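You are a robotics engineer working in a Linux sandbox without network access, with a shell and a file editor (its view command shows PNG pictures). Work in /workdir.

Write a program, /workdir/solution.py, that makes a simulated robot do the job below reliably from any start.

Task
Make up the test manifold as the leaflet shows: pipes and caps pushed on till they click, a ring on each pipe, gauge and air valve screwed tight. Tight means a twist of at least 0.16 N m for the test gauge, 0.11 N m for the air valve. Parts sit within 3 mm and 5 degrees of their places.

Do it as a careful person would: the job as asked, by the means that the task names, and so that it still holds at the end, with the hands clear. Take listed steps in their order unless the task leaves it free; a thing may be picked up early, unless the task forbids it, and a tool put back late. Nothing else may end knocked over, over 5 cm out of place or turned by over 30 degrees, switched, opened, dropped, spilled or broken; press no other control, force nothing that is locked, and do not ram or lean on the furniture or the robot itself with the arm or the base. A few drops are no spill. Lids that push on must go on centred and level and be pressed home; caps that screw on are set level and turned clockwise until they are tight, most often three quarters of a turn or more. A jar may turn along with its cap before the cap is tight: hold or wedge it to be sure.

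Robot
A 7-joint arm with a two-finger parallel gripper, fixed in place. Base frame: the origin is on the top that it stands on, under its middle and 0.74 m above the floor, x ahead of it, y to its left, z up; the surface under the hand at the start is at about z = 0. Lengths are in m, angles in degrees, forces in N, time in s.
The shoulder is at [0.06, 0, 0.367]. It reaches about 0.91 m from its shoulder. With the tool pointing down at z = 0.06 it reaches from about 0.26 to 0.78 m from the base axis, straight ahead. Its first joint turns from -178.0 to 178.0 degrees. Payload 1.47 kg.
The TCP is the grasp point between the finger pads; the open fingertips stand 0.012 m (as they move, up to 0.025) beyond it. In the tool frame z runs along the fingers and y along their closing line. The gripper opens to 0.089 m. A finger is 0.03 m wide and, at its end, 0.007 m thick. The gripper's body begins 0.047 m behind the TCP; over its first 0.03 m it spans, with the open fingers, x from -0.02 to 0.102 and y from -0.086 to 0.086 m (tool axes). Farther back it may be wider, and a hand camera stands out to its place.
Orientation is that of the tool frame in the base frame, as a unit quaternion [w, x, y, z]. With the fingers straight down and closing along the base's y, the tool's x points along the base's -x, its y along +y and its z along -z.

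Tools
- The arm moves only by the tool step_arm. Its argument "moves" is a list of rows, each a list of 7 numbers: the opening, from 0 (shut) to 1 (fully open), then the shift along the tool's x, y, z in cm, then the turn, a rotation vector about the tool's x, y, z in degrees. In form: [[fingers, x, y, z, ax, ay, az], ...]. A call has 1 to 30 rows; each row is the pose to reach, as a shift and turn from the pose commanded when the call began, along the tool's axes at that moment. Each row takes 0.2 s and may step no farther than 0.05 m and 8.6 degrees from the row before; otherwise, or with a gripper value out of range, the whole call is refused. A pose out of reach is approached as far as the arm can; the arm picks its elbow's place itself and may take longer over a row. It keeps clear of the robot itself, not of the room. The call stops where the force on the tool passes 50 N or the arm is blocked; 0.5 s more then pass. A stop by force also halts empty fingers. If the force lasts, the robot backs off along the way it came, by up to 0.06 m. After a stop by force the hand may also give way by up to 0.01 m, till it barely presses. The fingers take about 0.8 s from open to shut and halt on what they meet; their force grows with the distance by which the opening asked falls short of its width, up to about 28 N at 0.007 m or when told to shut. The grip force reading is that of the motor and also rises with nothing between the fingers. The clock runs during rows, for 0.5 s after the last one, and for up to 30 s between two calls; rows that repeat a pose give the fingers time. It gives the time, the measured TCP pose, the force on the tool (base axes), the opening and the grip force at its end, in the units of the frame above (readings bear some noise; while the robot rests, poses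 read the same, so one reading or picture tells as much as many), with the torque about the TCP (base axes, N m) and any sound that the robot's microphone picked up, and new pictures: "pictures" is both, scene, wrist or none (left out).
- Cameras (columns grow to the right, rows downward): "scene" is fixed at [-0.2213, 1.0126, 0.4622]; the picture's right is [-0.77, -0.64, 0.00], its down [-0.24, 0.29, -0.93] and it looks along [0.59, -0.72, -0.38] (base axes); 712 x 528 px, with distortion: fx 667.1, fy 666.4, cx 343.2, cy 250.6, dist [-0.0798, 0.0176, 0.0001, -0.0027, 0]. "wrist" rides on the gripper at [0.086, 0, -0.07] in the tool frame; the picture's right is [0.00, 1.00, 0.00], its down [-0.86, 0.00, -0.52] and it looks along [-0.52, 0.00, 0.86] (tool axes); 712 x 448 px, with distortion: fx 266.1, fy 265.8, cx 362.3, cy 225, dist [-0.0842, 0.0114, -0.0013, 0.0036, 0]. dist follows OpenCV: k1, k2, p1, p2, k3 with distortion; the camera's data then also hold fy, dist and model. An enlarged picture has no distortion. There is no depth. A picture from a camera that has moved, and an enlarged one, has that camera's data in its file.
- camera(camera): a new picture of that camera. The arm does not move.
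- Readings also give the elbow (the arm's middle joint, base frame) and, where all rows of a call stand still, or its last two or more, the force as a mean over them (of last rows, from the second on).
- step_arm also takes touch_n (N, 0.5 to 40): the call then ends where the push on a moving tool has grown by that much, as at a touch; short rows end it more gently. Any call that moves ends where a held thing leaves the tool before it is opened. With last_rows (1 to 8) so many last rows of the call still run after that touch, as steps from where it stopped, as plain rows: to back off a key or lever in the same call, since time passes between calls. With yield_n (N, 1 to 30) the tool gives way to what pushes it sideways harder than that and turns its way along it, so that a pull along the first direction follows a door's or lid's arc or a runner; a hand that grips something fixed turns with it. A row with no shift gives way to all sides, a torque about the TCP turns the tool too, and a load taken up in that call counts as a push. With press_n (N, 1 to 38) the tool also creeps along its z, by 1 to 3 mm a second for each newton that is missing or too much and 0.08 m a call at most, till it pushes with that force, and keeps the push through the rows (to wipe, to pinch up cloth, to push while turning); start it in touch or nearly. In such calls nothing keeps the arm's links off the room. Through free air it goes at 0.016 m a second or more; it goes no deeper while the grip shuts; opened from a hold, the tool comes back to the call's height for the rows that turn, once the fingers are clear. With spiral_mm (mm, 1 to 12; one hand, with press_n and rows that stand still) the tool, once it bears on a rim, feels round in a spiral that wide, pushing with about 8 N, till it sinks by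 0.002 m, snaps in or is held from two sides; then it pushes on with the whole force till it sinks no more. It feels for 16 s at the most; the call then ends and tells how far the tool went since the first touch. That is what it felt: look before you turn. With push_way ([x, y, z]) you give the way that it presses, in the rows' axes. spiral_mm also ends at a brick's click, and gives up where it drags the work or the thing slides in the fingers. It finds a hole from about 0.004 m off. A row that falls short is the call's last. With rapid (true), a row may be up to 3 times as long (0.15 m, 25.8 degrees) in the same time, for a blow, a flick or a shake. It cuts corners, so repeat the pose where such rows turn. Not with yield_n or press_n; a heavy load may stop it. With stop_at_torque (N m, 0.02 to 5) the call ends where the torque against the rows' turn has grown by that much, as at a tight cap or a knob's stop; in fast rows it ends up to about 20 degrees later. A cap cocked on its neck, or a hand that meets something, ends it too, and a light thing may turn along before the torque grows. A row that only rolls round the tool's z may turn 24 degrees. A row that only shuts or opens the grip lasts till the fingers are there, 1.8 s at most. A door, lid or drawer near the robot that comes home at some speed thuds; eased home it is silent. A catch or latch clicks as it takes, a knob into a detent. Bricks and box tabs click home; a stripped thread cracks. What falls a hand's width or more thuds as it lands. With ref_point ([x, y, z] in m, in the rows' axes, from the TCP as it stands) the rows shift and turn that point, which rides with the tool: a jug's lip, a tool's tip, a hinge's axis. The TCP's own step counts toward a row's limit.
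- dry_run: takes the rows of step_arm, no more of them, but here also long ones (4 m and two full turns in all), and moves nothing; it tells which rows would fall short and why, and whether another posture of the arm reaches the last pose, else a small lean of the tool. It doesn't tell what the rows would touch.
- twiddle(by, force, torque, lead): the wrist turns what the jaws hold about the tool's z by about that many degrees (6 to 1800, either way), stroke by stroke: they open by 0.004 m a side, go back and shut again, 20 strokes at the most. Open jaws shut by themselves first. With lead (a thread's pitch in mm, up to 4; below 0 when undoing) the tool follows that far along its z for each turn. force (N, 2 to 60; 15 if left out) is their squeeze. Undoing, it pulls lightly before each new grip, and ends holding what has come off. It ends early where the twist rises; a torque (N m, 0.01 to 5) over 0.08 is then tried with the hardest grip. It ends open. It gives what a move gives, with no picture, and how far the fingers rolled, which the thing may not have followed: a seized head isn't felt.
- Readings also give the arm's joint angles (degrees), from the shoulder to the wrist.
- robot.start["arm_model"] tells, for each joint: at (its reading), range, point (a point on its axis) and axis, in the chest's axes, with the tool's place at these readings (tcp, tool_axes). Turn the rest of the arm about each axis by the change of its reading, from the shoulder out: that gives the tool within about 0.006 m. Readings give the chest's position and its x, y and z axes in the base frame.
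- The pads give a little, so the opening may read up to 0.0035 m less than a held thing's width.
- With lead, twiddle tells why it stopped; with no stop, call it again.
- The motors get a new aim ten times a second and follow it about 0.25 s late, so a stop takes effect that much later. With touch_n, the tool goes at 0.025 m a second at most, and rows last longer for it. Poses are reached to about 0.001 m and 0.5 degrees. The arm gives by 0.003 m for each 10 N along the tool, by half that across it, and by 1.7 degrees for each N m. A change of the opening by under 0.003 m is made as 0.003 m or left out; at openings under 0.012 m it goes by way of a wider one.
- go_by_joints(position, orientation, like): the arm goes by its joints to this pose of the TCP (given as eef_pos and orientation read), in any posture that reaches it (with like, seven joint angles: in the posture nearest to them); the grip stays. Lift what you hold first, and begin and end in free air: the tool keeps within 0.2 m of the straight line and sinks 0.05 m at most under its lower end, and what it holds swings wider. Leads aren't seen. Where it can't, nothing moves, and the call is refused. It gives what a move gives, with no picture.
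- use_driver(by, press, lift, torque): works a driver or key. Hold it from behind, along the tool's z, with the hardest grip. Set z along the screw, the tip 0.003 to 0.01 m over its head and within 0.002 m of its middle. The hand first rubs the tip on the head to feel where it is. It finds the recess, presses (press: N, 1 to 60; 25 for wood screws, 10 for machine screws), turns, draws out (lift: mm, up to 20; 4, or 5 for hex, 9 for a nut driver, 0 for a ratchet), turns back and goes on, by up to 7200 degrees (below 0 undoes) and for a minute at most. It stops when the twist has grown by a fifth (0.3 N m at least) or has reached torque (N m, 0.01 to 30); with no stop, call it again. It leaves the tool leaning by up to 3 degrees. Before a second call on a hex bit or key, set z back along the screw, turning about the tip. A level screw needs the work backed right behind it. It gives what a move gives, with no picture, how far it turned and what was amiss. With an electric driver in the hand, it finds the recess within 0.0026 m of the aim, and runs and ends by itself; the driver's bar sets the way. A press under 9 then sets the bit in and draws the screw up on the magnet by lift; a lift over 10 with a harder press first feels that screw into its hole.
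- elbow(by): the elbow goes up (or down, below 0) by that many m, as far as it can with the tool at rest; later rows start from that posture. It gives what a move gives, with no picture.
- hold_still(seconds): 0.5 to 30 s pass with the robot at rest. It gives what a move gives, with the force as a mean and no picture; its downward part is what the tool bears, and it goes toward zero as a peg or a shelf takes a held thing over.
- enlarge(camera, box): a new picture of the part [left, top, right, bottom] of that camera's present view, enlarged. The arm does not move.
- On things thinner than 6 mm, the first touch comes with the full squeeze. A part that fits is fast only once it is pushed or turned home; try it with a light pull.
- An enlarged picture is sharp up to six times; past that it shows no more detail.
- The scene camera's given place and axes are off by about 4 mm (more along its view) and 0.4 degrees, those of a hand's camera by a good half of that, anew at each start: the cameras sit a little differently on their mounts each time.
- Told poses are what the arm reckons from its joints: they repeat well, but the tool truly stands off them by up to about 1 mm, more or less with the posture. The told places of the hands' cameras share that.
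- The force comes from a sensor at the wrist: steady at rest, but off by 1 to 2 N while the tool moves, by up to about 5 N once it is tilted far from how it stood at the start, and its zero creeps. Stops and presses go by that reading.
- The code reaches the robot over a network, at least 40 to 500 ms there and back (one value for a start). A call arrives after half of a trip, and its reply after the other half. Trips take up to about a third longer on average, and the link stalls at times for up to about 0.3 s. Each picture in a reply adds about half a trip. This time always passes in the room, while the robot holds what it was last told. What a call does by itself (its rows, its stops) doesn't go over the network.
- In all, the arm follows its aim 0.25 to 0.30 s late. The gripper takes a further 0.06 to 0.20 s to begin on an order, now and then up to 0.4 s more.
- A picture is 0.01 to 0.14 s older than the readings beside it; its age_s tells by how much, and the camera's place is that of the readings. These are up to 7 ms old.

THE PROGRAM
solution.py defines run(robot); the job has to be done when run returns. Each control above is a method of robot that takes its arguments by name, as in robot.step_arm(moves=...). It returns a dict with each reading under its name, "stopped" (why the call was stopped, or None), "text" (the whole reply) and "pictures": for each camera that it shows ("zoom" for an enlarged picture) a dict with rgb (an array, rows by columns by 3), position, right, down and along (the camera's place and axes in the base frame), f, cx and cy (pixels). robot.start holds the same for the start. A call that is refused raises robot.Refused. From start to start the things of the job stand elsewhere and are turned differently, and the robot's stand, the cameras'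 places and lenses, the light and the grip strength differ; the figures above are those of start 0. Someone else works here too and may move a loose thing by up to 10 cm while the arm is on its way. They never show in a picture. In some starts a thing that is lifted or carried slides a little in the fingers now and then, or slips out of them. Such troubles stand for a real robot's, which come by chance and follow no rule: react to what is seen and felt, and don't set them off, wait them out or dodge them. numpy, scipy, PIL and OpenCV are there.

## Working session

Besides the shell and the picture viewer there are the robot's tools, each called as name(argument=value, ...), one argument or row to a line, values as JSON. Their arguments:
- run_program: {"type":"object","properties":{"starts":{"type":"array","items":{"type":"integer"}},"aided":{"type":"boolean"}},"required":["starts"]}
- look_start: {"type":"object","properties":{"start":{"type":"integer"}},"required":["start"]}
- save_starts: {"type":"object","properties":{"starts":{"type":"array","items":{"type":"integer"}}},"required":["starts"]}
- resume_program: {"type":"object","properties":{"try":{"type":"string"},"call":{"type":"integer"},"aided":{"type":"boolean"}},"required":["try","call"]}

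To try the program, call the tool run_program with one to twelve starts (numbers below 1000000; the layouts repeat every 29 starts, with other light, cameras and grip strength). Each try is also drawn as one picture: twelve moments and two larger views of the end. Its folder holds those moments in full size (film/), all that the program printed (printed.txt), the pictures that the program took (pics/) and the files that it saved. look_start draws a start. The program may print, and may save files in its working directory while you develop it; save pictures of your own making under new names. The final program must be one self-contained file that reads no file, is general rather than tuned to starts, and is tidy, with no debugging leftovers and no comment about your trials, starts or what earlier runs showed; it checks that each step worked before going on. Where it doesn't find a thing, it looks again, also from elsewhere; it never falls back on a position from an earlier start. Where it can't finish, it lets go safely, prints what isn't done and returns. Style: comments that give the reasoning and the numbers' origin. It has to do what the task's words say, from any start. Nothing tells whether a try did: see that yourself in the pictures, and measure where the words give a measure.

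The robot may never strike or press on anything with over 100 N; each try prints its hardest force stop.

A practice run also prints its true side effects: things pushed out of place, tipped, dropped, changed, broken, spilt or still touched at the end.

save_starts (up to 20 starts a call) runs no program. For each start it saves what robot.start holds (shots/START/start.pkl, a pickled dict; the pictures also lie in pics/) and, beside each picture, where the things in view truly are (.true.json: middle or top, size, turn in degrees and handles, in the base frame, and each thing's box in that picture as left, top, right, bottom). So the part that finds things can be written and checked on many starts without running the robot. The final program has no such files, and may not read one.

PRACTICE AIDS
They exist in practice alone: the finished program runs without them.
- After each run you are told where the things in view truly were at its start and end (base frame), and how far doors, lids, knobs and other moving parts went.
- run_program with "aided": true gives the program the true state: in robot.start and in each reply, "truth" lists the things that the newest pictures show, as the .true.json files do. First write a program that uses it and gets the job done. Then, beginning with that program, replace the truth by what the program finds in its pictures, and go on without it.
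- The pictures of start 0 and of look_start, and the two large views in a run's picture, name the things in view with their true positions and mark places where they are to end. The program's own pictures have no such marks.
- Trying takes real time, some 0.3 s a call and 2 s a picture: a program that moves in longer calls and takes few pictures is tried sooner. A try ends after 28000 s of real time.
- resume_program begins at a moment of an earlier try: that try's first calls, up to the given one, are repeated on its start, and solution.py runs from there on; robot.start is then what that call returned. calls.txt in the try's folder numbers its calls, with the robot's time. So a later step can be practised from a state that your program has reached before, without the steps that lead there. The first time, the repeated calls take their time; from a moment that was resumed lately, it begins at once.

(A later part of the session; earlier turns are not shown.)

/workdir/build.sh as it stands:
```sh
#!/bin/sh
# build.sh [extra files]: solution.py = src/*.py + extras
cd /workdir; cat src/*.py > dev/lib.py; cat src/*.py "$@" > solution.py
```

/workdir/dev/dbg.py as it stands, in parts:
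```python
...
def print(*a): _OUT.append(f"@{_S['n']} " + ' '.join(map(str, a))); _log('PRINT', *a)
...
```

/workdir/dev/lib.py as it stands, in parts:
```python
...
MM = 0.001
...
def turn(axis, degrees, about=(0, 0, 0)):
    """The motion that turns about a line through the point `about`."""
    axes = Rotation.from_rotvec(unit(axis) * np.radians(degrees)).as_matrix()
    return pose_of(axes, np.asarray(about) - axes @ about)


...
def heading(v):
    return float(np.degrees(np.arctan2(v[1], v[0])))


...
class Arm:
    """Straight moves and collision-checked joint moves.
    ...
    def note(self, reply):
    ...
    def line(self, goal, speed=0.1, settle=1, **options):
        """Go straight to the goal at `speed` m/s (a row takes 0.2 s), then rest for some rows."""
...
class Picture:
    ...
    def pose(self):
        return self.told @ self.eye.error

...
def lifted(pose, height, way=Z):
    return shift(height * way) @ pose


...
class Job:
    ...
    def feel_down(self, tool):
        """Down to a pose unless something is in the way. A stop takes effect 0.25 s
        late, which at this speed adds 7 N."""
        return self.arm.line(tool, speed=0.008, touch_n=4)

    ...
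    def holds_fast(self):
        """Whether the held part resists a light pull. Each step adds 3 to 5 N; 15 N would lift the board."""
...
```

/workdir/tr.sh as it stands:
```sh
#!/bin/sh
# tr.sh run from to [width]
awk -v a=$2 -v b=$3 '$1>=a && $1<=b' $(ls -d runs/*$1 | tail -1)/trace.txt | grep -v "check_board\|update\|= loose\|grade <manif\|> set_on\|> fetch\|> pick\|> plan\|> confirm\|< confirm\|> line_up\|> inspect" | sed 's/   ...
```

```bash
cd /workdir && ./tr.sh 027_start76 50 110 170; cat dev/dbg.py | head -80
```

```text
50 . J[ -2 16 -4 101 -50 28 45] [ 736.1 -100.1 406.3] F [ 0.5 0.1 -0.9] Tz -0.02 w 52.2 
51 . J[ 12 16 -1 92 -12 74 43] [610.8 64.5 364.1] F [ 0.5 -0.1 -0.9] Tz -0.02 w 52.2 
52 . J[ 25 15 3 82 26 119 41] [357.1 282.9 451.8] F [-0.5 0.1 -1. ] Tz -0.01 w 52.2 
53 . J[ 26 32 3 108 24 79 24] [357.8 282.2 151.2] F [-0.7 0.2 -0.5] Tz -0.01 w 52.2 
54 . 2r [ 0.5 -0.01 -0. ] [357.5 282.1 151.8] F [-0.4 0.1 -0.5] Tz -0.01 w 52.2 
54 > sight_in [test gauge (-65, 40)] P[28.3 -0.3 52.3]z[-0.71 0.01 -0.71]x90
55 . pic 13 [238, 93, 488, 251]
55 < sight_in (P[339.9 285.6 93.8]z[-0. -0.04 1. ]x-97 [341.5 283.6 69.7])
55 INHAND test gauge true-prior [-0.6 0.7 0.2] true-fit [0.3 0.9 1.2] tilt 3 fit 2 pic 13
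56 . 2r [ 0.5 -0.15 1.58] [359.4 282.3 152.5] F [-0.5 -0.4 -1.1] Tz -0.07 w 52.2 
56 > sight_in [test gauge (-65, 40)] P[28.4 -1.4 53.6]z[-0.71 0.04 -0.71]x88
57 . pic 14 [240, 96, 484, 249]
57 < sight_in (P[341.4 283.7 94.6]z[-0. 0. 1.]x-97 [341.4 283.8 69.8])
57 INHAND test gauge true-prior [0.4 1.4 0.6] true-fit [0.7 1.3 0.4] tilt 1 fit 0 pic 14
58 . 2r [ 0.5 -0.01 -0.04] [359.3 282.2 152.6] F [-0.5 -0.2 -0.7] Tz -0.05 w 52.2 
58 < line_up P[359.5 282.3 127.6]z[-0.71 0.06 -0.71]x-10
58 > start_thread [test gauge (-65, 40)] P[359.5 282.3 127.6]z[-0.71 0.06 -0.71]x-10
59 . 2r [ 0.5 0. -0. ] [359.3 282.2 152.5] F [-0.5 -0.1 -1. ] Tz -0.06 w 52.2 
59 > sink [test gauge (-65, 40)] P[359.5 282.3 127.6]z[-0.71 0.06 -0.71]x-10
60 . 23r [ 0.5 2.47 -0. ] {'touch_n': 4} [359.5 282.4 120.4] F [-1.2 0.1 0.7] Tz 0.01 w 52.2 STOP  22: touch 
60 < sink 0.007
61 . 3r [0.5 0.09 7.07] [358.6 279.5 120.5] F [-3.4 -0.5 4.6] Tz 0.04 w 52.2 
61 > holds_fast
62 . 4r [ 0.5 -0.11 0. ] [358.6 279.2 121.4] F [-1. 0.1 -0.5] Tz 0.0 w 52.2 
63 . 4r [ 0.5 -0.11 0. ] [358.4 279.1 122.1] F [-0.7 0.2 -0.6] Tz -0.04 w 52.2 
64 . 4r [ 0.5 -0.11 0. ] [358.4 279.3 124. ] F [-0.7 0. -0.7] Tz -0.05 w 52.2 
64 < holds_fast False
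65 . 3r [ 0.5 0.28 -8.48] [359.6 283.4 120.8] F [-0.8 -0.1 -0.5] Tz -0.02 w 52.2 
66 . 2r [ 0.5 -0.79 0. ] [359.2 282.9 131.2] F [-0.6 0.1 -0.8] Tz -0.02 w 52.2 
67 . 2r [ 0.5 -0.11 1.37] [361.3 282.2 131.6] F [-0.5 -0.1 -0.6] Tz -0.03 w 52.2 
67 > sink [test gauge (-65, 40)] P[359.5 282.3 127.6]z[-0.71 0.06 -0.71]x-10
68 . 10r [ 0.5 0.96 -0. ] {'touch_n': 4} [360.6 282.3 120.9] F [-0.7 0. 0.7] Tz -0.01 w 52.2 STOP  10: touch 
68 < sink 0.007
69 . 3r [0.5 0.09 7.05] [360. 279.1 120.9] F [-1.8 -0.8 3.6] Tz 0.03 w 52.2 
69 > holds_fast
70 . 4r [ 0.5 -0.11 -0. ] [359.9 279. 121.9] F [-0.6 0. -0.8] Tz -0.02 w 52.2 
71 . 4r [ 0.5 -0.11 -0. ] [359.7 278.9 122.5] F [-0.3 0.1 -0.7] Tz 0.0 w 52.2 
72 . 4r [ 0.5 -0.11 -0. ] [359.6 279.1 124.3] F [-0.4 -0. -0.7] Tz -0.03 w 52.2 
72 < holds_fast False
73 . 4r [ 0.5 0.27 -8.46] [361.1 283. 120.9] F [-0.6 -0.4 -0.3] Tz -0.03 w 52.2 
74 . 2r [ 0.5 -0.76 -0. ] [360.8 282.7 131.8] F [-0.4 0.1 -0.9] Tz -0.02 w 52.2 
75 . 2r [0.5 0.17 1.61] [359.1 282.7 132.3] F [-0.2 0.1 -0.8] Tz -0.01 w 52.2 
75 > sink [test gauge (-65, 40)] P[359.5 282.3 127.6]z[-0.71 0.06 -0.71]x-10
76 . 10r [ 0.5 1. -0. ] {'touch_n': 4} [358.6 282.1 126.5] F [-0.6 -0.3 0.7] Tz 0.02 w 52.2 STOP  6: touch 
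77 . 7r [0.5 0.62 0. ] {'touch_n': 4} [358.8 282. 126.2] F [ 0.1 0.3 -0.4] Tz 0.03 w 52.2 STOP  3: touch 
77 < sink 0.001
78 . 2r [ 0.5 -0.38 0. ] [358.5 282.3 132.1] F [-0.5 0.1 -0.5] Tz -0.03 w 52.2 
79 . 2r [ 0.5 -0.11 -0.31] [360.1 281. 131.7] F [-0.2 0.3 -0.3] Tz 0.0 w 52.2 
79 > sink [test gauge (-65, 40)] P[359.5 282.3 127.6]z[-0.71 0.06 -0.71]x-10
80 . 11r [ 0.5 1.02 -0. ] {'touch_n': 4} [360. 281.5 120.7] F [0.1 0.3 0.3] Tz 0.0 w 52.2 STOP  10: touch 
80 < sink 0.007
81 . 3r [0.5 0.09 7.02] [359.6 278.3 120.6] F [-0.8 0.9 3.4] Tz 0.0 w 52.2 
81 > holds_fast
82 . 4r [ 0.5 -0.11 0. ] [359.3 278. 120.8] F [-0.2 0.3 -0.7] Tz 0.03 w 52.2 
83 . 4r [ 0.5 -0.11 0. ] [359.3 278. 122.6] F [ 0. 0.1 -0.7] Tz 0.02 w 52.2 
84 . 4r [ 0.5 -0.11 0. ] [359.3 278.1 124.2] F [-0.2 0.1 -0.8] Tz -0.02 w 52.2 
84 < holds_fast False
85 . 4r [ 0.5 0.27 -8.42] [360.1 282.2 120.2] F [ 0.1 1.2 -0.6] Tz -0.03 w 52.2 
86 . 2r [ 0.5 -0.77 -0. ] [359.5 281.7 131.5] F [-0.7 0.3 -1.1] Tz 0.01 w 52.2 
87 . 2r [0.5 0.05 1.45] [359.4 281.4 131.6] F [-0.5 0.1 -0.7] Tz -0.02 w 52.2 
87 > sink [test gauge (-65, 40)] P[359.5 282.3 127.6]z[-0.71 0.06 -0.71]x-10
88 . 10r [ 0.5 0.98 -0. ] {'touch_n': 4} [359.8 282. 120.4] F [-0.5 0. 0.2] Tz -0.01 w 52.2 STOP  10: touch 
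88 < sink 0.007
89 . 3r [0.5 0.09 7.08] [358.9 278.6 120.4] F [-0.8 0.2 3.1] Tz -0.02 w 52.2 
89 > holds_fast
90 . 4r [ 0.5 -0.11 0. ] [359.1 278.4 121.1] F [-0.3 0.2 -0.7] Tz -0.03 w 52.2 
91 . 4r [ 0.5 -0.11 0. ] [359. 278.8 122.9] F [-0.2 0. -0.6] Tz -0.04 w 52.2 
91 < holds_fast False
92 . 3r [ 0.5 0.17 -8.5 ] [359.8 282.3 120.4] F [-0.7 0.2 -0.2] Tz -0.04 w 52.2 
93 . 2r [ 0.5 -0.8 -0. ] [359.5 282.1 131.6] F [-0.2 0.2 -0.7] Tz 0.0 w 52.2 
94 . 2r [ 0.5 -0.05 1.56] [360.4 283.1 132.2] F [-0.7 -0.1 -1. ] Tz -0.04 w 52.2 
94 > sink [test gauge (-65, 40)] P[359.5 282.3 127.6]z[-0.71 0.06 -0.71]x-10
95 . 10r [ 0.5 0.99 -0. ] {'touch_n': 4} [360.3 283.2 125.1] F [-0.3 -0.3 0.1] Tz 0.0 w 52.2 STOP  7: touch 
96 . 6r [0.5 0.53 0. ] {'touch_n': 4} [360.4 283. 124.8] F [-0.5 -0.4 -0.1] Tz -0.01 w 52.2 STOP  3: touch 
96 < sink 0.003
97 . 2r [ 0.5 -0.48 -0. ] [359.9 282.9 131.3] F [-0.4 -0.2 -0.6] Tz -0.05 w 52.2 
98 . 2r [0.5 0.06 0.05] [359.8 283.4 131.2] F [-0.4 0.3 -0.4] Tz 0.0 w 52.2 
98 > sink [test gauge (-65, 40)] P[359.5 282.3 127.6]z[-0.71 0.06 -0.71]x-10
99 . 10r [ 0.5 0.96 -0. ] {'touch_n': 4} [359.7 283.2 125.4] F [ 0. -0.6 -0.4] Tz 0.0 w 52.2 STOP  6: touch 
100 . 6r [ 0.5 0.54 -0. ] {'touch_n': 4} [359.7 283.2 125.3] F [ 0.4 -1.6 1.1] Tz 0.02 w 52.2 STOP  3: touch 
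100 < sink 0.002
101 . 2r [ 0.5 -0.45 -0. ] [359.3 283.7 131.9] F [-0.6 0.4 -0.4] Tz 0.01 w 52.2 
102 . 2r [ 0.5 -0.2 0. ] [361.7 281.9 132.1] F [-0.2 0.2 -0.7] Tz 0.01 w 52.2 
102 > sink [test gauge (-65, 40)] P[359.5 282.3 127.6]z[-0.71 0.06 -0.71]x-10
103 . 10r [ 0.5 1.01 -0. ] {'touch_n': 4} [361.5 282.1 125.9] F [-0.7 -0.3 -0.3] Tz 0.0 w 52.2 STOP  6: touch 
104 . 7r [0.5 0.59 0. ] {'touch_n': 4} [361.7 281.8 125.6] F [-0.6 -0.5 -0.2] Tz -0.01 w 52.2 STOP  3: touch 
104 < sink 0.002
105 . 2r [ 0.5 -0.43 0. ] [361.3 281.9 132. ] F [-0.1 0.2 -0.5] Tz -0.01 w 52.2 
106 . 2r [0.5 0.3 0.21] [357.7 282.5 131.5] F [-0.2 0. -0.6] Tz -0.03 w 52.2 
106 > sink [test gauge (-65, 40)] P[359.5 282.3 127.6]z[-0.71 0.06 -0.71]x-10
107 . 10r [ 0.5 1.01 -0. ] {'touch_n': 4} [359. 282.4 125. ] F [ 0.3 -0.6 0.2] Tz -0.01 w 52.2 STOP  7: touch 
108 . 6r [0.5 0.52 0. ] {'touch_n': 4} [359.2 282.5 124.8] F [ 0.8 -0.8 0.1] Tz -0.02 w 52.2 STOP  3: touch 
108 < sink 0.003
109 . 2r [ 0.5 -0.48 0. ] [357.4 283. 131.2] F [-0.3 0.2 -0.5] Tz -0.01 w 52.2 
110 . 2r [ 0.5 -0.28 -0.08] [361.3 280.9 131.1] F [ 0.1 0. -0.7] Tz -0.03 w 52.2 
110 > sink [test gauge (-65, 40)] P[359.5 282.3 127.6]z[-0.71 0.06 -0.71]x-10


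# ======== DEV ONLY
import pickle as _pk, time as _tm, traceback as _tb, builtins as _bi
np.set_printoptions(suppress=True, linewidth=200)
_T = []; _P = []; _S = dict(depth=0, n=0, t=0, job=None, truth=None, quiet=0); _OUT = []
def _log(*a): _T.append(f"{_S['n']:4d} {_S['t']:6.1f} " + ' ' * _S['depth'] + ' '.join(map(str, a)))
def print(*a): _OUT.append(f"@{_S['n']} " + ' '.join(map(str, a))); _log('PRINT', *a)
def _mm(v): return (np.asarray(v) * 1000).round(1)
def _d(x):
    if isinstance(x, Thing): return f"<{x.shape.name} {_mm(x.pose[:3,3])} tilt{angle_between(x.pose[:3,2],Z):.1f} yaw{heading(x.pose[:3,0]):.1f}>"
    if isinstance(x, Step): return f"[{x.shape.name} {x.place}]"
    if isinstance(x, Shape): return x.name
    if isinstance(x, np.ndarray) and x.shape == (4, 4): return f"P{_mm(x[:3,3])}z{x[:3,2].round(2)}x{heading(x[:3,0]):.0f}"
    if isinstance(x, np.ndarray) and x.shape == (3,): return str(_mm(x))
    if isinstance(x, Grip): return f"G{x.width*1000:.0f}"
    if isinstance(x, tuple): return '(' + ' '.join(map(_d, x)) + ')'
    if isinstance(x, (float, np.floating)): return f"{x:.3f}"
    if isinstance(x, (int, bool, np.bool_)) or x is None: return str(x)
    return type(x).__name__
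def _wrap(cls, name):
    f = getattr(cls, name)
    def g(self, *a, **k):
        _log('>', name, *map(_d, a)); _S['depth'] += 1; t = _tm.process_time(); q = name in ('update',); _S['quiet'] += q
        try: r = f(self, *a, **k)
        except Setback as e: _log('!', name, e); raise
        finally: _S['depth'] -= 1; _S['quiet'] -= q
        dt = _tm.process_time() - t
        if (r is not None and not isinstance(r, Picture)) or dt > 5: _log('<', name, _d(r), f'cpu{dt:.0f}')
        if name == 'update': _log('= loose', ' '.join(f"{t.shape.name[:4]}{(centre_of(t)[:2]*1000).round().astype(int)}" for t in self.loose))
        return r
    setattr(cls, name, g)
for _c, _skip in ((Job, ('clicked', 'let_go', 'rise', 'come_over', 'feel_down', 'roll', 'downward')), (Scout, ('obstacles', 'locate', 'revisit', 'close_up'))):
    for _n, _f in list(vars(_c).items()):
        if callable(_f) and not isinstance(_f, staticmethod) and not _n.startswith('_') and _n not in _skip: _wrap(_c, _n)
_wrap(Bench, 'update'); _wrap(Planner, 'plan')
_TN={'test gauge':GAUGE,'air valve':VALVE,'black crimp ring':RING,'push-fit cap':CAP,'red pipe stub':RED_PIPE,'blue pipe stub':BLUE_PIPE,'manifold board':MANIFOLD}
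_si = Scout.sight_in
def _sight(self, step, held):
    r = _si(self, step, held); prior = Thing(step.shape, self.arm.pose @ held)
    for t in _S['truth'] or []:
        if _TN.get(t['name']) is step.shape and np.linalg.norm(centre_of(prior) - t['centre']) < .03:
            _log('INHAND', step.shape.name, 'true-prior', _mm(t['centre'] - centre_of(prior)), 'true-fit', _mm(t['centre'] - apply(r[0], step.shape.middle)), 'tilt', t['tilt'], 'fit %.0f' % angle_between(r[0][:3, 2], Z), 'pic', len(_P) - 1)
    return r
Scout.sight_in = _sight
_bg = best_graded
def best_graded(things, *a):
    r = _bg(things, *a)
    if not _S['quiet'] and _tb.extract_stack()[-2].name != 'settle': _log('grade', _d(r[1]), f'{r[0]:.2f}')
    return r
_sh = Eye.shoot
def _shoot(self, pts):
    p = _sh(self, pts); j = _S['job']; b = j.bench
    _P.append(dict(n=_S['n'], told=p.told, f=p.f, centre=p.centre, error=self.error, wood=self.wood, tool=self.arm.pose, width=self.arm.width, posture=self.arm.posture,
                   png=cv2.imencode('.png', p.rgb)[1], loose=[(t.shape.name, t.pose) for t in b.loose], truth=_S['truth'],
                   fitted=[(STEPS.index(s), t.pose) for s, t in b.fitted.items()], grip=j.grip and tuple(j.grip)))
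    return p
Eye.shoot = _shoot
_ji = Job.__init__
def _jinit(self, r): _ji(self, r); _S['job'] = self
Job.__init__ = _jinit
class _Robot:
    def __init__(s, r): s._r = r; s.start = r.start; s.Refused = r.Refused
    def __getattr__(s, name):
        f = getattr(s._r, name)
        def g(**k):
            try: r = f(**k)
            except s.Refused as e: _log('REFUSED', name, str(e)[:150]); raise
            _S['n'] += 1; _S['t'] = r.get('time') or _S['t']; _S['truth'] = r.get('truth')
            if name == 'enlarge': _log('. pic', len(_P), k['box'])
            else:
                o = {a: b for a, b in k.items() if a not in ('moves', 'position', 'orientation', 'like', 'push_way')}
                m = f"{len(k['moves'])}r {np.round(k['moves'][-1],2)[[0,3,6]]}" if 'moves' in k else f"J{np.round(r['joint angles']).astype(int)}" + (' OTHERPOSTURE' if np.abs(np.array(r['joint angles']) - k['like']).max() > 15 else '')
                _log('.', m, o or '', _mm(r['eef_pos']), 'F', np.round(r.get('mean force', r['contact_force']), 1), 'Tz', r['wrist_torque'][2], 'w', _mm(r['grip_width']),
                     'STOP ' + r['stopped'].split('; the commanded')[0].replace('the force on the tool changed by as much as was asked','touch')[:110] if r['stopped'] else '', 'HEARD ' + str(r['heard']) if r.get('heard') else '',
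                     'SHORT' if 'out of reach' in r['text'] else '')
            return r
        return g
_run = run
def run(robot):
```

```bash
cd /workdir && grep -n "INHAND test\|> put_down\|< plan\|PRINT\|> start_thread\|< start_thread\|< study" runs/*027_start76/trace.txt | sed 's/  */ /g' | cut -c1-220 | head -50; ./tr.sh 027_start76 440 475 150
```

```text
74: 37 89.9 < study <test gauge [488.4 -5.5 12. ] tilt90.0 yaw-32.5> cpu0
76: 37 89.9 < plan ((1.843 P[457.7 -53.7 28.5]z[ 0.38 0.6 -0.71]x58 G52 [ 0. -0. 1000.]) None) cpu2
106: 55 120.4 INHAND test gauge true-prior [-0.6 0.7 0.2] true-fit [0.3 0.9 1.2] tilt 3 fit 2 pic 13
111: 57 121.8 INHAND test gauge true-prior [0.4 1.4 0.6] true-fit [0.7 1.3 0.4] tilt 1 fit 0 pic 14
114: 58 123.1 > start_thread [test gauge (-65, 40)] P[359.5 282.3 127.6]z[-0.71 0.06 -0.71]x-10
233: 136 228.7 < start_thread False cpu0
241: 139 229.9 INHAND test gauge true-prior [-0.4 1.4 1.3] true-fit [ 2.7 -1. -0.2] tilt 6 fit 0 pic 16
246: 141 232.0 INHAND test gauge true-prior [ 2.5 -0.1 0. ] true-fit [2.4 0.1 0.1] tilt 6 fit 0 pic 17
249: 142 233.3 > start_thread [test gauge (-65, 40)] P[362.8 279.6 126.3]z[-0.71 0.06 -0.71]x-10
346: 202 311.8 < start_thread False cpu0
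352: 204 313.0 PRINT test gauge: the test gauge does not go on
356: 205 315.6 > put_down test gauge (1.042 P[ 91.5 445.2 33.4]z[-0.33 0.63 -0.71]x118 G52 [ 0. 0. 1000.])
434: 249 386.6 < study <test gauge [ 57.8 494.6 12. ] tilt90.0 yaw36.1> cpu0
436: 249 386.6 < plan ((2.843 P[ 91.5 448.4 28.5]z[-0.42 0.57 -0.71]x126 G52 [ 0. 0. 1000.]) None) cpu3
463: 265 415.1 INHAND test gauge true-prior [-0.2 1.1 -1.7] true-fit [0.4 0.8 1.1] tilt 5 fit 5 pic 32
468: 267 416.4 INHAND test gauge true-prior [0.6 2. 0.4] true-fit [0.8 1.8 0.3] tilt 1 fit 0 pic 33
471: 268 417.7 > start_thread [test gauge (-65, 40)] P[359.3 283.8 129.4]z[-0.71 0.03 -0.7 ]x-11
578: 336 509.4 < start_thread False cpu0
586: 339 510.5 INHAND test gauge true-prior [-0.5 1. 0.1] true-fit [-0.4 0.9 0.1] tilt 1 fit 0 pic 35
591: 341 512.5 INHAND test gauge true-prior [0.3 1.8 0.5] true-fit [0.3 1.7 0.5] tilt 1 fit 0 pic 36
594: 342 513.7 > start_thread [test gauge (-65, 40)] P[362.4 281.8 129.4]z[-0.71 0.03 -0.7 ]x-11
705: 412 607.2 < start_thread False cpu0
711: 414 608.4 PRINT test gauge: the test gauge does not go on
715: 415 611.0 > put_down test gauge (1.049 P[ 96.1 442.8 29.6]z[-0.3 0.64 -0.71]x116 G52 [ 0. 0. 1000.])
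793: 459 680.4 < study <test gauge [ 63.5 490.9 12. ] tilt90.0 yaw36.6> cpu0
795: 459 680.4 < plan ((3.575 P[ 95. 444. 28.5]z[-0.08 0.7 -0.71]x97 G52 [ 0. 0. 1000.]) None) cpu3
821: 475 708.1 INHAND test gauge true-prior [-0.3 -0.3 0.1] true-fit [-1.1 1.2 0.5] tilt 0 fit 0 pic 51
824: 476 709.4 > start_thread [test gauge (-65, 40)] P[360.3 285.1 127.5]z[-0.75 -0.25 -0.61]x-34
835: 482 720.5 < start_thread True cpu0
930: 552 886.5 < study <air valve [ 368. -119.3 9. ] tilt90.0 yaw84.5> cpu0
932: 552 886.5 < plan ((5.317 P[ 391.5 -131.6 25.7]z[-0. 0. -1.]x85 G49 [ 0. -0. 1000.]) (1.051 P[ 78.3 456.7 25.7]z[-0. -0. -1.]x30 G49 [ 0. 0. 1000.])) cpu5
945: 560 906.2 > put_down air valve (1.051 P[ 78.3 456.7 25.7]z[-0. -0. -1.]x30 G49 [ 0. 0. 1000.])
962: 572 927.2 < study <air valve [ 76. 481.9 9. ] tilt90.0 yaw30.5> cpu0
964: 572 927.2 < plan ((3.882 P[ 91.3 456. 30.9]z[-0.36 0.61 -0.71]x121 G21 [ -0. -0. 1000.]) None) cpu2
991: 586 951.3 > start_thread [air valve (-110, -40)] P[245.5 336.1 100.4]z[ 0.68 -0.2 -0.71]x164
1008: 596 967.2 < start_thread True cpu0
1099: 662 1098.8 < study <red pipe [323.5 495.8 18. ] tilt0.0 yaw75.9> cpu0
1101: 662 1098.8 < plan ((0.201 P[323.5 495.8 93. ]z[-0. 0. -1.]x61 G16 [ 0. -0. 1000.]) None) cpu0
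1183: 706 1174.1 < study <red pipe [393.8 529.8 18. ] tilt0.0 yaw75.9> cpu0
1185: 706 1174.1 < plan ((0.201 P[393.8 529.8 93. ]z[-0. 0. -1.]x-104 G16 [ 0. -0. 1000.]) None) cpu0
1267: 750 1250.4 < study <blue pipe [335.8 544.4 18. ] tilt0.0 yaw75.9> cpu0
1269: 750 1250.4 < plan ((0.201 P[335.8 544.4 93. ]z[ 0. -0. -1.]x-104 G16 [ -0. 0. 1000.]) None) cpu0
1349: 792 1323.2 < study <blue pipe [381.7 481.3 18. ] tilt0.0 yaw75.9> cpu0
1351: 792 1323.2 < plan ((0.225 P[382.1 479.8 92.8]z[-0.07 0.25 -0.97]x-74 G16 [ 0. 0. 1000.]) None) cpu10
1436: 837 1405.0 < study <ring [133.8 369.8 -0. ] tilt0.0 yaw-0.0> cpu0
1438: 837 1405.0 < plan ((1.637 P[133.8 369.8 27.2]z[-0. -0. -1.]x-45 G20 [ 0. 0. 1000.]) None) cpu10
1496: 863 1461.0 < study <ring [190.6 607.6 -0. ] tilt0.0 yaw-0.0> cpu0
1498: 863 1461.0 < plan ((1.637 P[190.6 607.6 27.2]z[-0. 0. -1.]x-90 G20 [ 0. -0. 1000.]) None) cpu8
1555: 888 1516.2 < study <ring [159.8 231.4 0. ] tilt0.0 yaw-0.0> cpu0
1557: 888 1516.2 < plan ((3.581 P[156. 229.2 30.2]z[-0.22 -0.13 -0.97]x30 G20 [ 0. -0. 1000.]) None) cpu3
440 . pic 44 [279, 0, 712, 272]
440 grade <test gauge [343.5 283.5 56.8] tilt0.0 yaw169.4> 0.06
440 < inspect None
440 > look_round [358.5 282.1 155. ] test gauge
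440 > circle_round [358.5 282.1 0. ] 0.130 0.310 22
440 > look [358.5 282.1 0. ] 0.130 0.310 22 -90.645
441 . J[ 47 9 1 121 -6 61 -22] [368.3 313.6 230.3] F [-0.4 -0.2 0.3] Tz 0.0 w 64.0 
442 . 2r [ 0.72 -0. -0. ] [368.5 313.6 230.4] F [-0.1 -0.1 0.5] Tz -0.01 w 64.0 
443 . pic 45 [187, 0, 540, 222]
443 > look [358.5 282.1 0. ] 0.130 0.310 22 -0.645
444 . J[ 60 6 12 140 51 12 -27] [225.2 466.9 208.9] F [-0.2 0. 1. ] Tz -0.04 w 64.0 
445 . J[ 81 2 16 159 110 -36 -33] [222.5 249.1 186.1] F [ 0.1 -0.5 0.3] Tz 0.04 w 64.0 
446 . 2r [0.72 0. 0. ] [222.8 249.6 185.9] F [ 0.2 -0.4 0.4] Tz 0.03 w 64.0 
447 . pic 46 [192, 34, 538, 252]
447 > look [358.5 282.1 0. ] 0.130 0.310 22 89.355
448 . J[ 51 2 -7 159 -1 -36 1] [417.6 339.9 277.6] F [0.1 0.1 0.7] Tz -0.01 w 64.0 
449 . J[ 3 2 -14 159 -110 -36 33] [318.7 148.4 186.1] F [0. 0.2 0.6] Tz -0.02 w 64.0 
450 . 2r [ 0.72 0. -0. ] [318.7 148.8 186.2] F [-0.1 -0.2 0.8] Tz -0.02 w 64.0 
451 . pic 47 [191, 35, 536, 252]
451 > look [358.5 282.1 0. ] 0.130 0.310 22 179.355
452 . J[ 5 -7 -10 151 -128 -41 60] [323.9 151.1 246. ] F [ 0.1 -0.1 0.3] Tz 0.0 w 64.0 
453 . J[ 16 1 0 136 -62 10 41] [563. 180.3 283.1] F [ 0.4 -0.2 0.7] Tz 0.03 w 64.0 
454 . J[ 34 9 5 121 5 61 22] [390.6 289.1 230.3] F [ 0.1 -0.2 0.9] Tz -0.03 w 64.0 
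455 . 2r [ 0.72 -0. 0. ] [390.4 289.2 230.2] F [-0. -0.4 0.7] Tz -0.03 w 64.0 
456 . pic 48 [187, 0, 539, 221]
456 < circle_round list
456 < regroup None
456 > look [ 86.8 461.3 12. ] 0.080 0.250 20
457 . J[ 84 19 3 115 -1 58 1] [ 87.1 468.7 187.4] F [ 0.2 -0.2 0.7] Tz -0.02 w 64.0 
458 . 2r [ 0.72 -0. -0. ] [ 87.6 469.1 187.6] F [ 0.1 -0.4 0.4] Tz -0.02 w 64.0 
459 . pic 49 [228, 35, 501, 207]
459 > study <test gauge [ 63.5 490.9 12. ] tilt90.0 yaw36.6> Picture
459 < study <test gauge [ 63.5 490.9 12. ] tilt90.0 yaw36.6>
459 < plan ((3.575 P[ 95. 444. 28.5]z[-0.08 0.7 -0.71]x97 G52 [ 0. 0. 1000.]) None)
460 . 2r [0.72 0. 0. ] [ 87.6 469.1 187.7] F [ 0.1 -0.2 0.5] Tz -0.01 w 64.0 
461 . J[ 55 26 30 138 5 8 -20] [ 70.7 474.7 96.6] F [-0.4 -0.3 0.6] Tz -0.03 w 64.0 
462 . J[ 26 32 56 161 8 -44 -38] [ 95.1 443.4 158.1] F [0.1 0.2 0.5] Tz -0.02 w 64.0 
463 . J[ 34 49 45 156 6 -53 -46] [ 95.6 443.6 98.4] F [-0.2 -0.1 0.8] Tz -0.04 w 64.0 
464 . 2r [0.72 0. 0. ] [ 95.1 443.7 98.4] F [-0.3 0. 0.8] Tz -0.06 w 64.0 
465 . pic 50 [248, 217, 462, 352]
465 grade <test gauge [ 62.6 490.4 12. ] tilt90.0 yaw36.9> 0.88
466 . 2r [ 0.72 -0.02 -0.26] [ 94.5 443.9 98.6] F [-0.7 0. 0.8] Tz -0.09 w 64.0 
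467 . 5r [0.72 4.95 0. ] {'touch_n': 5} [ 94.9 443.1 28.4] F [-0.3 0.1 0.7] Tz -0.04 w 64.0 
468 . 2r [0.5 0. 0. ] [ 94.9 443. 28.5] F [-0.3 -0.1 1.1] Tz -0.05 w 52.2 
469 . 7r [ 0.5 -4.95 0. ] [ 94. 443.7 98.9] F [-0.5 -0.4 -0.3] Tz -0.07 w 52.2 
469 > insert [test gauge (-65, 40)]
470 . J[ -3 22 87 164 12 -30 -35] [ 93.3 443.1 218.6] F [-0.7 0. 0.3] Tz -0.09 w 52.2 
471 . J[ 16 30 44 126 13 37 8] [232.1 439.6 134.9] F [-0.2 0.1 0.3] Tz -0.01 w 52.2 
472 . J[ 34 39 1 88 12 104 53] [360.4 283.6 212.3] F [-0.4 0.6 -0.4] Tz 0.06 w 52.2 
473 . J[34 45 2 88 12 98 52] [360.4 283.8 152.7] F [-0.2 0. -0.2] Tz 0.0 w 52.2 
474 . 2r [ 0.5 -0. -0. ] [360. 283.6 152.2] F [-0.7 0.3 -0.3] Tz 0.02 w 52.2 
474 > sight_in [test gauge (-65, 40)] P[ 24.2 -26.3 47.8]z[-0.61 0.5 -0.61]x68
475 . pic 51 [176, 110, 431, 271]
475 < sight_in (P[344. 281.9 94.5]z[ 0. -0. 1.]x-98 [344.4 283.2 69.7])
475 INHAND test gauge true-prior [-0.3 -0.3 0.1] true-fit [-1.1 1.2 0.5] tilt 0 fit 0 pic 51
```

```bash
cd /workdir && ls runs/*027_start76/ && cat dev/tru.py && sed -n 80,120p dev/dbg.py
```

```text
calls.txt
film
film.png
log.pkl
pics
printed.txt
solution.py
trace.txt
"""tru.py 018s5 SHAPE from to(calls): true vs believed places per picture when they change"""
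from log import *
L=Log(sys.argv[1].replace('s','_start'));sh=getattr(lib,sys.argv[2]);a,b=map(int,sys.argv[3:5]);seen={};old=None
N={GAUGE:'gauge',VALVE:'valve',RING:'ring',CAP:'cap',RED_PIPE:'red',BLUE_PIPE:'blue pipe'}[sh]
for i,d in enumerate(L.P):
    if not a<=d['n']<=b: continue
    T=[tuple((np.array(t['centre'])*1000).round().astype(int).tolist()+[t.get('tilt')]) for t in d['truth'] or [] if N in t['name'] and 'block' not in t['name'] and 'centre' in t]
    new=[t for t in T if not any(np.abs(np.array(t[:3])-s[:3]).max()<3 for s in seen)];seen.update(dict.fromkeys(new))
    K=sorted((centre_of(Thing(sh,p))*100).round().astype(int).tolist() for n,p in d['loose'] if n==sh.name)
    if new or K!=old: print('pic',i,'call',d['n'],'new true',new,'| known cm' ,K if K!=old else '=')
    old=K
def run(robot):
    t0 = _tm.time()
    try: _run(_Robot(robot))
    except Exception: print(_tb.format_exc()[-900:])
    finally:
        open('trace.txt', 'w').write('\n'.join(_T)); _pk.dump(_P, open('log.pkl', 'wb'))
        _bi.print('\n'.join(_OUT)[-1500:]); _bi.print(f"calls {_S['n']} pics {len(_P)} robot {_S['t']:.0f}s cpu {_tm.process_time():.0f}s real {_tm.time()-t0:.0f}s")
```

```bash
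cd /workdir && ./tr.sh 027_start76 268 278 150; echo; ./tr.sh 027_start76 476 486 150; grep -n "sink\b.*0\.00[5-9]\|< holds_fast" runs/*027_start76/trace.txt | sed 's/  */ /g' | awk '{print $2,$5,$6}' | tr '\n' ';' | cut -c1-1500
```

```text
268 . 2r [ 0.5 -0.01 0.15] [359.5 283.4 154.4] F [-0.3 0. -0.2] Tz -0.02 w 51.4 
268 < line_up P[359.3 283.8 129.4]z[-0.71 0.03 -0.7 ]x-11
268 > start_thread [test gauge (-65, 40)] P[359.3 283.8 129.4]z[-0.71 0.03 -0.7 ]x-11
269 . 2r [ 0.5 0. -0. ] [359.5 283.4 154.4] F [-0.3 0.1 -0.1] Tz 0.0 w 51.4 
269 > sink [test gauge (-65, 40)] P[359.3 283.8 129.4]z[-0.71 0.03 -0.7 ]x-11
270 . 23r [ 0.5 2.47 -0. ] {'touch_n': 4} [359.6 283.9 122.4] F [-0.6 -0.2 1.3] Tz -0.02 w 51.4 STOP  22: touch 
270 < sink 0.007
271 . 3r [0.5 0.09 7.05] [359. 280.2 122.6] F [-1.7 -0.3 4.1] Tz -0.04 w 51.4 
271 > holds_fast
272 . 4r [ 0.5 -0.11 0. ] [359.1 280.5 123.4] F [-0.7 0. 0.1] Tz -0.03 w 51.4 
273 . 4r [ 0.5 -0.11 0. ] [358.9 280.7 123.9] F [-0.4 -0.2 -0.1] Tz -0.07 w 51.4 
274 . 4r [ 0.5 -0.11 0. ] [358.6 280.6 125.7] F [-0.4 -0.1 -0.2] Tz -0.04 w 51.4 
274 < holds_fast False
275 . 4r [ 0.5 0.27 -8.46] [359.6 284.1 122.4] F [-0.4 0.1 -0.2] Tz 0.0 w 51.4 
276 . 2r [ 0.5 -0.77 0. ] [359.6 283.9 133.1] F [ 0. -0.3 -0.4] Tz -0.05 w 51.4 
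277 . 2r [ 0.5 -0.06 1.29] [360.8 283.8 133.5] F [-0.3 -0.2 -0.3] Tz -0.04 w 51.4 
277 > sink [test gauge (-65, 40)] P[359.3 283.8 129.4]z[-0.71 0.03 -0.7 ]x-11
278 . 10r [ 0.5 0.97 -0. ] {'touch_n': 4} [360.4 283.6 122.7] F [-0.6 -0.2 1.2] Tz -0.01 w 51.4 STOP  9: touch 
278 < sink 0.007

476 . 2r [ 0.5 -0.03 0.01] [360.9 284.6 152.1] F [-0.7 0.3 -0.5] Tz 0.04 w 52.2 
476 < line_up P[360.3 285.1 127.5]z[-0.75 -0.25 -0.61]x-34
476 > start_thread [test gauge (-65, 40)] P[360.3 285.1 127.5]z[-0.75 -0.25 -0.61]x-34
477 . 2r [0.5 0. 0. ] [360.9 284.5 152.1] F [-0.8 0.2 -0.3] Tz 0.0 w 52.2 
477 > sink [test gauge (-65, 40)] P[360.3 285.1 127.5]z[-0.75 -0.25 -0.61]x-34
478 . 23r [0.5 2.15 0. ] {'touch_n': 4} [360.5 285.4 120.2] F [-0.5 0. 0.9] Tz 0.02 w 52.2 STOP  22: touch 
478 < sink 0.007
479 . 3r [0.5 0.13 6.13] [360.4 282.1 120.3] F [-2.3 -1. 3.7] Tz 0.08 w 52.2 
479 > holds_fast
480 . 4r [ 0.5 -0.09 0. ] [360.4 282.1 120.3] F [-0.2 1. -3.1] Tz -0.02 w 52.2 
481 . 4r [ 0.5 -0.09 0. ] [360.4 282.1 120.4] F [ 1.3 1.6 -8.2] Tz 0.02 w 52.2 
482 . 3r [0.5 0.12 0. ] [360.4 282.1 120.3] F [ 0. 0. -1.] Tz 0.03 w 52.2 
482 < holds_fast True
482 < start_thread True
482 < insert P[360.4 282.1 127.5]z[-0.78 -0.12 -0.61]x-44
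483 . 2r [ 0.5 0.01 -0.08] [360.4 282.1 120.3] F [-0.6 0. 0.1] Tz 0.01 w 52.2 
484 . 2r [ 0.72 0. -0. ] [360.4 282.1 120.3] F [-0.6 0.2 0.3] Tz 0.02 w 64.0 
485 . 4r [ 0.72 -1.77 -0. ] [363.7 293.6 141.8] F [-0.8 -0.1 0.2] Tz -0.01 w 64.0 
486 . 4r [ 0.72 -1.72 -0. ] [363.5 293.5 170.4] F [-0.7 -0.3 0.4] Tz -0.05 w 64.0 
486 > secure [test gauge (-65, 40)]
486 > look [343.9 283.4 102.4] 0.070 0.220 45 -135.040
60 sink 0.007;64 holds_fast False;68 sink 0.007;72 holds_fast False;80 sink 0.007;84 holds_fast False;88 sink 0.007;91 holds_fast False;111 sink 0.007;114 holds_fast False;144 sink 0.007;147 holds_fast False;152 sink 0.005;155 holds_fast False;160 sink 0.006;163 holds_fast False;198 sink -0.005;270 sink 0.007;274 holds_fast False;278 sink 0.007;282 holds_fast False;290 sink 0.006;293 holds_fast False;315 sink 0.008;318 holds_fast False;344 sink 0.007;348 holds_fast False;352 sink 0.007;355 holds_fast False;363 sink 0.007;366 holds_fast False;370 sink 0.007;373 holds_fast False;395 sink 0.007;398 holds_fast False;478 sink 0.007;482 holds_fast True;592 sink 0.007;596 holds_fast True;
```

```bash
cd /workdir && sed -n 58,66p runs/*027_start76/calls.txt | cut -c1-400; cat > tmp/th.py <<'E'
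import glob,re,sys
for f in sorted(glob.glob('runs/*02[1-7]_start*/trace.txt')):
    L=open(f).read().split('\n'); 
    for i,l in enumerate(L):
        if '> start_thread' in l:
            out=[];j=i+1
            while j<len(L) and '< start_thread' not in L[j] and '! start_thread' not in L[j]:
                if '< holds_fast' in L[j]: out.append('T' if 'True' in L[j] else 'f')
                if '< sink' in L[j]: out.append(str(int(round(float(L[j].split('sink')[1].split()[0])*1000))))
                j+=1
            if 'f' in out: print(f.split('/')[1],re.sub(' +',' ',l).split('start_thread')[1][:90],' '.join(out))
E
python tmp/th.py
```

```text
58 123.1 s step_arm
59 124.1 s step_arm
60 129.1 s step_arm
61 130.3 s step_arm
62 131.7 s step_arm
63 133.1 s step_arm
64 134.5 s step_arm
65 135.7 s step_arm
66 136.6 s step_arm
021_start17  [test gauge (-65, 40)] P[545.7 28.3 127.8]z[-0.56 -0.44 -0.71]x38 7 f 6 T
023_start48  [air valve (-110, -40)] P[450.8 -26. 102.5]z[-0.13 0.48 -0.87]x-75 7 f 1 7 T
023_start57  [test gauge (-65, 40)] P[405.2 283.6 128. ]z[-0.7 0.08 -0.71]x-7 7 f 7 T
026_start6  [air valve (-110, -40)] P[489.1 71.5 105.5]z[-0. -0.71 -0.7 ]x90 7 f 6 f 6 f 6 f 6 f 9 f 6 f 6 f 5 f 7 f 5 f 10 f 4 f 6 f 4 f
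026_start6  [air valve (-110, -40)] P[488.2 73. 124.4]z[ 0.02 -0.71 -0.7 ]x92 10 f 10 f 10 f 10 f 10 f 10 f 9 f 10 f 10 f 9 f 9 f 10 f 10 f 10 f 11 f
026_start8  [test gauge (-65, 40)] P[504. 24.1 134.7]z[ 0.55 0.43 -0.72]x128 8 f 7 f 8 f 8 f 8 f 10 f 10 f 10 f 9 f 8 f 9 f 10 f 10 f 10 f 10 f
026_start8  [test gauge (-65, 40)] P[504.3 24.2 134.9]z[ 0.53 0.45 -0.72]x130 8 f 9 f 10 f 7 f 10 f 10 f 10 f 10 f 10 f 8 f 9 f 9 f 10 f 10 f 9 f
026_start8  [test gauge (-65, 40)] P[513. 24.9 134.1]z[ 0.47 0.38 -0.8 ]x-141 1 1 1 1 1 1 1 1 6 f 1 2 1 1 1 6 f
026_start8  [test gauge (-65, 40)] P[513.4 25.1 134.1]z[ 0.47 0.38 -0.8 ]x-141 1 1 1 1 1 1 1 1 1 1 2 1 1 1 5 f
026_start8  [test gauge (-65, 40)] P[513. 25.1 134. ]z[ 0.47 0.38 -0.8 ]x-141 1 1 1 1 1 1 1 1 6 f 1 1 1 1 1 6 f
026_start8  [air valve (-110, -40)] P[486.3 96.7 101.6]z[ 0.12 0.48 -0.87]x-104 4 f 1 2 2 7 T
027_start76  [test gauge (-65, 40)] P[359.5 282.3 127.6]z[-0.71 0.06 -0.71]x-10 7 f 7 f 1 7 f 7 f 3 2 2 3 7 f 1 2 1 2 1
027_start76  [test gauge (-65, 40)] P[362.8 279.6 126.3]z[-0.71 0.06 -0.71]x-10 7 f 5 f 6 f -3 3 -4 -3 -4 -3 -2 -1 -4 -4 -5 -3
027_start76  [test gauge (-65, 40)] P[359.3 283.8 129.4]z[-0.71 0.03 -0.7 ]x-11 7 f 7 f 1 6 f 2 1 1 2 0 8 f 0 1 1 2 0
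027_start76  [test gauge (-65, 40)] P[362.4 281.8 129.4]z[-0.71 0.03 -0.7 ]x-11 7 f 7 f 1 7 f 7 f 0 1 1 2 3 7 f 0 0 0 0
027_start86  [air valve (-110, -40)] P[320.3 347.4 102.3]z[-0.25 -0.43 -0.87]x60 6 f 7 T
```

```bash
cd /workdir && cat dev/e10.py | head -50; cat dev/base.py | head -60
```

```text
def run(robot):
    np.set_printoptions(suppress=True, linewidth=200)
    arm = Arm.__new__(Arm); arm.robot = robot; arm.load = None; arm.clicked = False
    arm.note(robot.start); arm.aim = arm.pose; arm.opening = 0.0124; here = arm.pose[:2, 3]
    def show(t):
        print(t, (arm.pose[:3, 3] * 1000).round(1), arm.force.round(1), round(arm.width * 1000, 1))
    def truth():
        r = robot.camera(camera='wrist')
        print([(t['name'][:9], t['centre'], t['tilt']) for t in r['truth'] if np.hypot(*(t['centre'][:2] - here)) < .03 and 'ring' in t['name']])
    truth()
    arm.nudge(3 * MM * Z); arm.aim = arm.pose; show('off'); truth()
    arm.jaws(0.0324); show('open'); truth(); arm.rest(5); truth()
    arm.nudge(0.05 * Z); show('up'); truth()
    print(' ' * 3000)
import numpy as np, json, pickle, cv2
from scipy.spatial.transform import Rotation as Rot
def q2R(q): return Rot.from_quat([q[1],q[2],q[3],q[0]]).as_matrix()
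def R2q(R):
    q=Rot.from_matrix(R).as_quat(); return [float(q[3]),float(q[0]),float(q[1]),float(q[2])]
def rot(ax,deg): 
    ax=np.array(ax,float); return Rot.from_rotvec(ax/np.linalg.norm(ax)*np.radians(deg)).as_matrix()
DOWN=np.diag([-1.,1,-1])
def down(yaw,pitch=0):
    return rot([0,0,1],yaw)@DOWN@rot([0,1,0],pitch)
def project(p,P):
    P=np.atleast_2d(P)-np.array(p['position'])
    z=P@np.array(p['along']);x=P@np.array(p['right'])/z;y=P@np.array(p['down'])/z
    if 'dist' in p:
        k1,k2,p1,p2,k3=p['dist'];r2=x*x+y*y;g=1+k1*r2+k2*r2*r2+k3*r2**3
        x,y=x*g+2*p1*x*y+p2*(r2+2*x*x),y*g+p1*(r2+2*y*y)+2*p2*x*y
    return np.stack([p['f']*x+p['cx'],p.get('fy',p['f'])*y+p['cy']],1)
def rays(p,uv):
    uv=np.atleast_2d(np.array(uv,float))
    K=np.array([[p['f'],0,p['cx']],[0,p.get('fy',p['f']),p['cy']],[0,0,1.]])
    n=cv2.undistortPointsIter(uv[:,None],K,np.array(p.get('dist',[0.]*5),float),None,None,(3,30,1e-6))[:,0]
    d=n[:,:1]*np.array(p['right'])+n[:,1:]*np.array(p['down'])+np.array(p['along'])
    return d/np.linalg.norm(d,axis=1,keepdims=True)
def onz(p,uv,z):
    d=rays(p,uv);o=np.array(p['position']);return o+d*((z-o[2])/d[:,2:])
class A:
    def __init__(s,robot):
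        s.r=robot;s.take(robot.start);s.g=min(1,s.last['grip_width']/0.0888);s.cams={}
        s.cams.update(robot.start.get('pictures') or {})
    def take(s,r):
        s.last=r;s.p=np.array(r['eef_pos']);s.R=q2R(r['orientation']);return r
    def say(s,tag=''):
        r=s.last
        print(tag,'|',' ; '.join(l for l in r['text'].split('\n') if not l.startswith(('chest','elbow','joint'))))
    def move(s,p=None,R=None,g=None,step=0.03,turn=7,hold=0,**kw):
        p=s.p if p is None else np.array(p,float);R=s.R if R is None else R
        if g is not None:s.g=g
        while True:
            d=s.R.T@(p-s.p);w=Rot.from_matrix(s.R.T@R).as_rotvec(degrees=True)
            n=max(1,int(np.ceil(max(np.linalg.norm(d)/step,np.linalg.norm(w)/turn))))
            rows=[[float(s.g),*map(float,d*100*k/n),*map(float,w*k/n)] for k in range(1,n+1)]
            rows+=[rows[-1]]*hold
            r=s.take(s.r.step_arm(moves=rows[:30],**kw))
            if n<=30 or r['stopped']:return r
    def joints(s,p,R,like=None):
        kw={} if like is None else dict(like=[float(x) for x in like])
        return s.take(s.r.go_by_joints(position=[float(x) for x in p],orientation=R2q(R),**kw))
    def cam(s,c):
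        r=s.r.camera(camera=c);s.cams[c]=r['pictures'][c];s.truth=r.get('truth');return s.cams[c]
    def zoom(s,c,P,half):
        p=dict(s.cams[c]) if c in s.cams else dict(s.cam(c))
        if c=='wrist':
            p.update(position=s.p+s.R@[.086,0,-.07],right=s.R@[0,1,0],down=s.R@[-.855,0,-.518],along=s.R@[-.518,0,.855])
        u=project(p,P)[0];h=half*p['f']/((np.array(P)-p['position'])@p['along'])
        H,W=p['rgb'].shape[:2]
        box=[max(0,u[0]-h),max(0,u[1]-h),min(W,u[0]+h),min(H,u[1]+h)]
        try:
            r=s.r.enlarge(camera=c,box=[int(b) for b in box])
        except s.r.Refused as e:
            print('zoom refused',box,e);return None
```

```bash
cd /workdir && cat > dev/e11.py <<'E'

def run(robot):
    np.set_printoptions(suppress=True, linewidth=200)
    arm = Arm.__new__(Arm); arm.robot = robot; arm.load = None; arm.clicked = False
    arm.note(robot.start); arm.aim = arm.pose; arm.opening = 0.044
    job = Job.__new__(Job); job.arm = arm; job.unloaded = arm.force
    foot = np.array([.3414, .2837, .06])
    def show(t):
        print(t, (arm.pose[:3, 3] * 1000).round(1), round(heading(arm.pose[:3, 0]), 1), arm.force.round(1), arm.torque, end=' ')
        r = robot.camera(camera='wrist')
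        print([{k: v for k, v in t.items() if k not in ('name', 'box', 'size')} for t in r['truth'] if t['name'] == 'test gauge'])
    top = arm.aim
    show('top')
    for angle, deep in ((10, 1), (14, 1), (10, 3), (20, 1)):
        job.feel_down(lifted(arm.aim, .1176 - arm.aim[2, 3])); show('down')
        un = arm.aim
        arm.line(turn(Z, -angle, foot) @ lifted(un, -deep * MM), speed=0.02); show(f'turned {angle} {deep}')
        print('fast', job.holds_fast())
        arm.line(turn(Z, 2, foot) @ un, speed=0.02)
        arm.line(lifted(top, -0.02), speed=0.01, touch_n=10); show('up'); print(arm.stopped[:40])
    print(' ' * 2000)
E
./build.sh dev/e11.py
```

```text
(no output)
```

resume_program(
  try="027_start76",
  call=59,
  aided=true,
)

```text
start 76: the program ran to its end; ended at 169 s after 39 calls; force stops 0; side effects: header gauge is still touched; picture: runs/028_start76/film.png
truly, at the start (base frame, m): black crimp ring middle [0.478, 0.533, 0.004], turned 101.0 degrees; black crimp ring middle [0.158, 0.232, 0.004], turned 165.0 degrees; black crimp ring middle [0.189, 0.608, 0.004], turned -107.0 degrees; black crimp ring middle [0.132, 0.371, 0.004], turned 88.0 degrees; blue pipe stub middle [0.334, 0.545, 0.061], turned -104.0 degrees; blue pipe stub middle [0.38, 0.482, 0.061], turned -104.0 degrees; red pipe stub middle [0.322, 0.497, 0.061], turned -104.0 degrees; red pipe stub middle [0.392, 0.531, 0.061], turned -104.0 degrees; push-fit cap middle [0.432, 0.258, 0.014], turned 34.0 degrees; push-fit cap middle [0.318, -0.159, 0.014], turned 129.0 degrees; push-fit cap middle [0.245, -0.061, 0.014], turned -97.0 degrees; push-fit cap middle [0.259, -0.18, 0.014], turned 127.0 degrees; test gauge middle [0.467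, -0.037, 0.012], turned -32.0 degrees; air valve middle [0.392, -0.12, 0.009], turned 85.0 degrees; manifold board middle [0.3, 0.22, 0.041], turned -90.0 degrees; peg block middle [0.357, 0.514, 0.017], turned -104.0 degrees
truly, at the end (base frame, m): black crimp ring middle [0.478, 0.533, 0.004], turned 101.0 degrees; black crimp ring middle [0.158, 0.232, 0.004], turned 165.0 degrees; black crimp ring middle [0.189, 0.608, 0.004], turned -107.0 degrees; black crimp ring middle [0.132, 0.371, 0.004], turned 88.0 degrees; blue pipe stub middle [0.334, 0.545, 0.061], turned -104.0 degrees; blue pipe stub middle [0.38, 0.482, 0.061], turned -104.0 degrees; red pipe stub middle [0.322, 0.497, 0.061], turned -104.0 degrees; red pipe stub middle [0.392, 0.531, 0.061], turned -104.0 degrees; push-fit cap middle [0.432, 0.258, 0.014], turned 34.0 degrees; push-fit cap middle [0.318, -0.159, 0.014], turned 129.0 degrees; push-fit cap middle [0.245, -0.061, 0.014], turned -97.0 degrees; push-fit cap middle [0.259, -0.18, 0.014], turned 127.0 degrees; test gauge middle [0.341, 0.286, 0.114], turned -97.0 degrees; air valve middle [0.392, -0.12, 0.009], turned 85.0 degrees; manifold board middle [0.3, 0.22, 0.041], turned -90.0 degrees; leaflet middle [0.579, 0.233, 0.133], turned -91.0 degrees
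5]}]

down [359.8 282.3 124.6] -9.3 [ 0.3  0.2 -0.6] [-0.04 -0.02  0.01] [{'centre': [0.341, 0.285, 0.106], 'yaw': -97.0, 'tilt': 3, 'foot_top_z': [0.066, 0.146]}]
turned 20 1 [357.9 276.2 123.3] -29.2 [ 0.1 -1.8 -0.9] [-0.18 -0.02  0.06] [{'centre': [0.341, 0.285, 0.105], 'yaw': -117.0, 'tilt': 3, 'foot_top_z': [0.065, 0.145]}]
fast False
up [359.4 282.6 132.5] -9.1 [-0.3  0.  -1.1] [ 0.    0.   -0.02] [{'centre': [0.341, 0.286, 0.114], 'yaw': -97.0, 'tilt': 3, 'foot_top_z': [0.074, 0.155]}]
```

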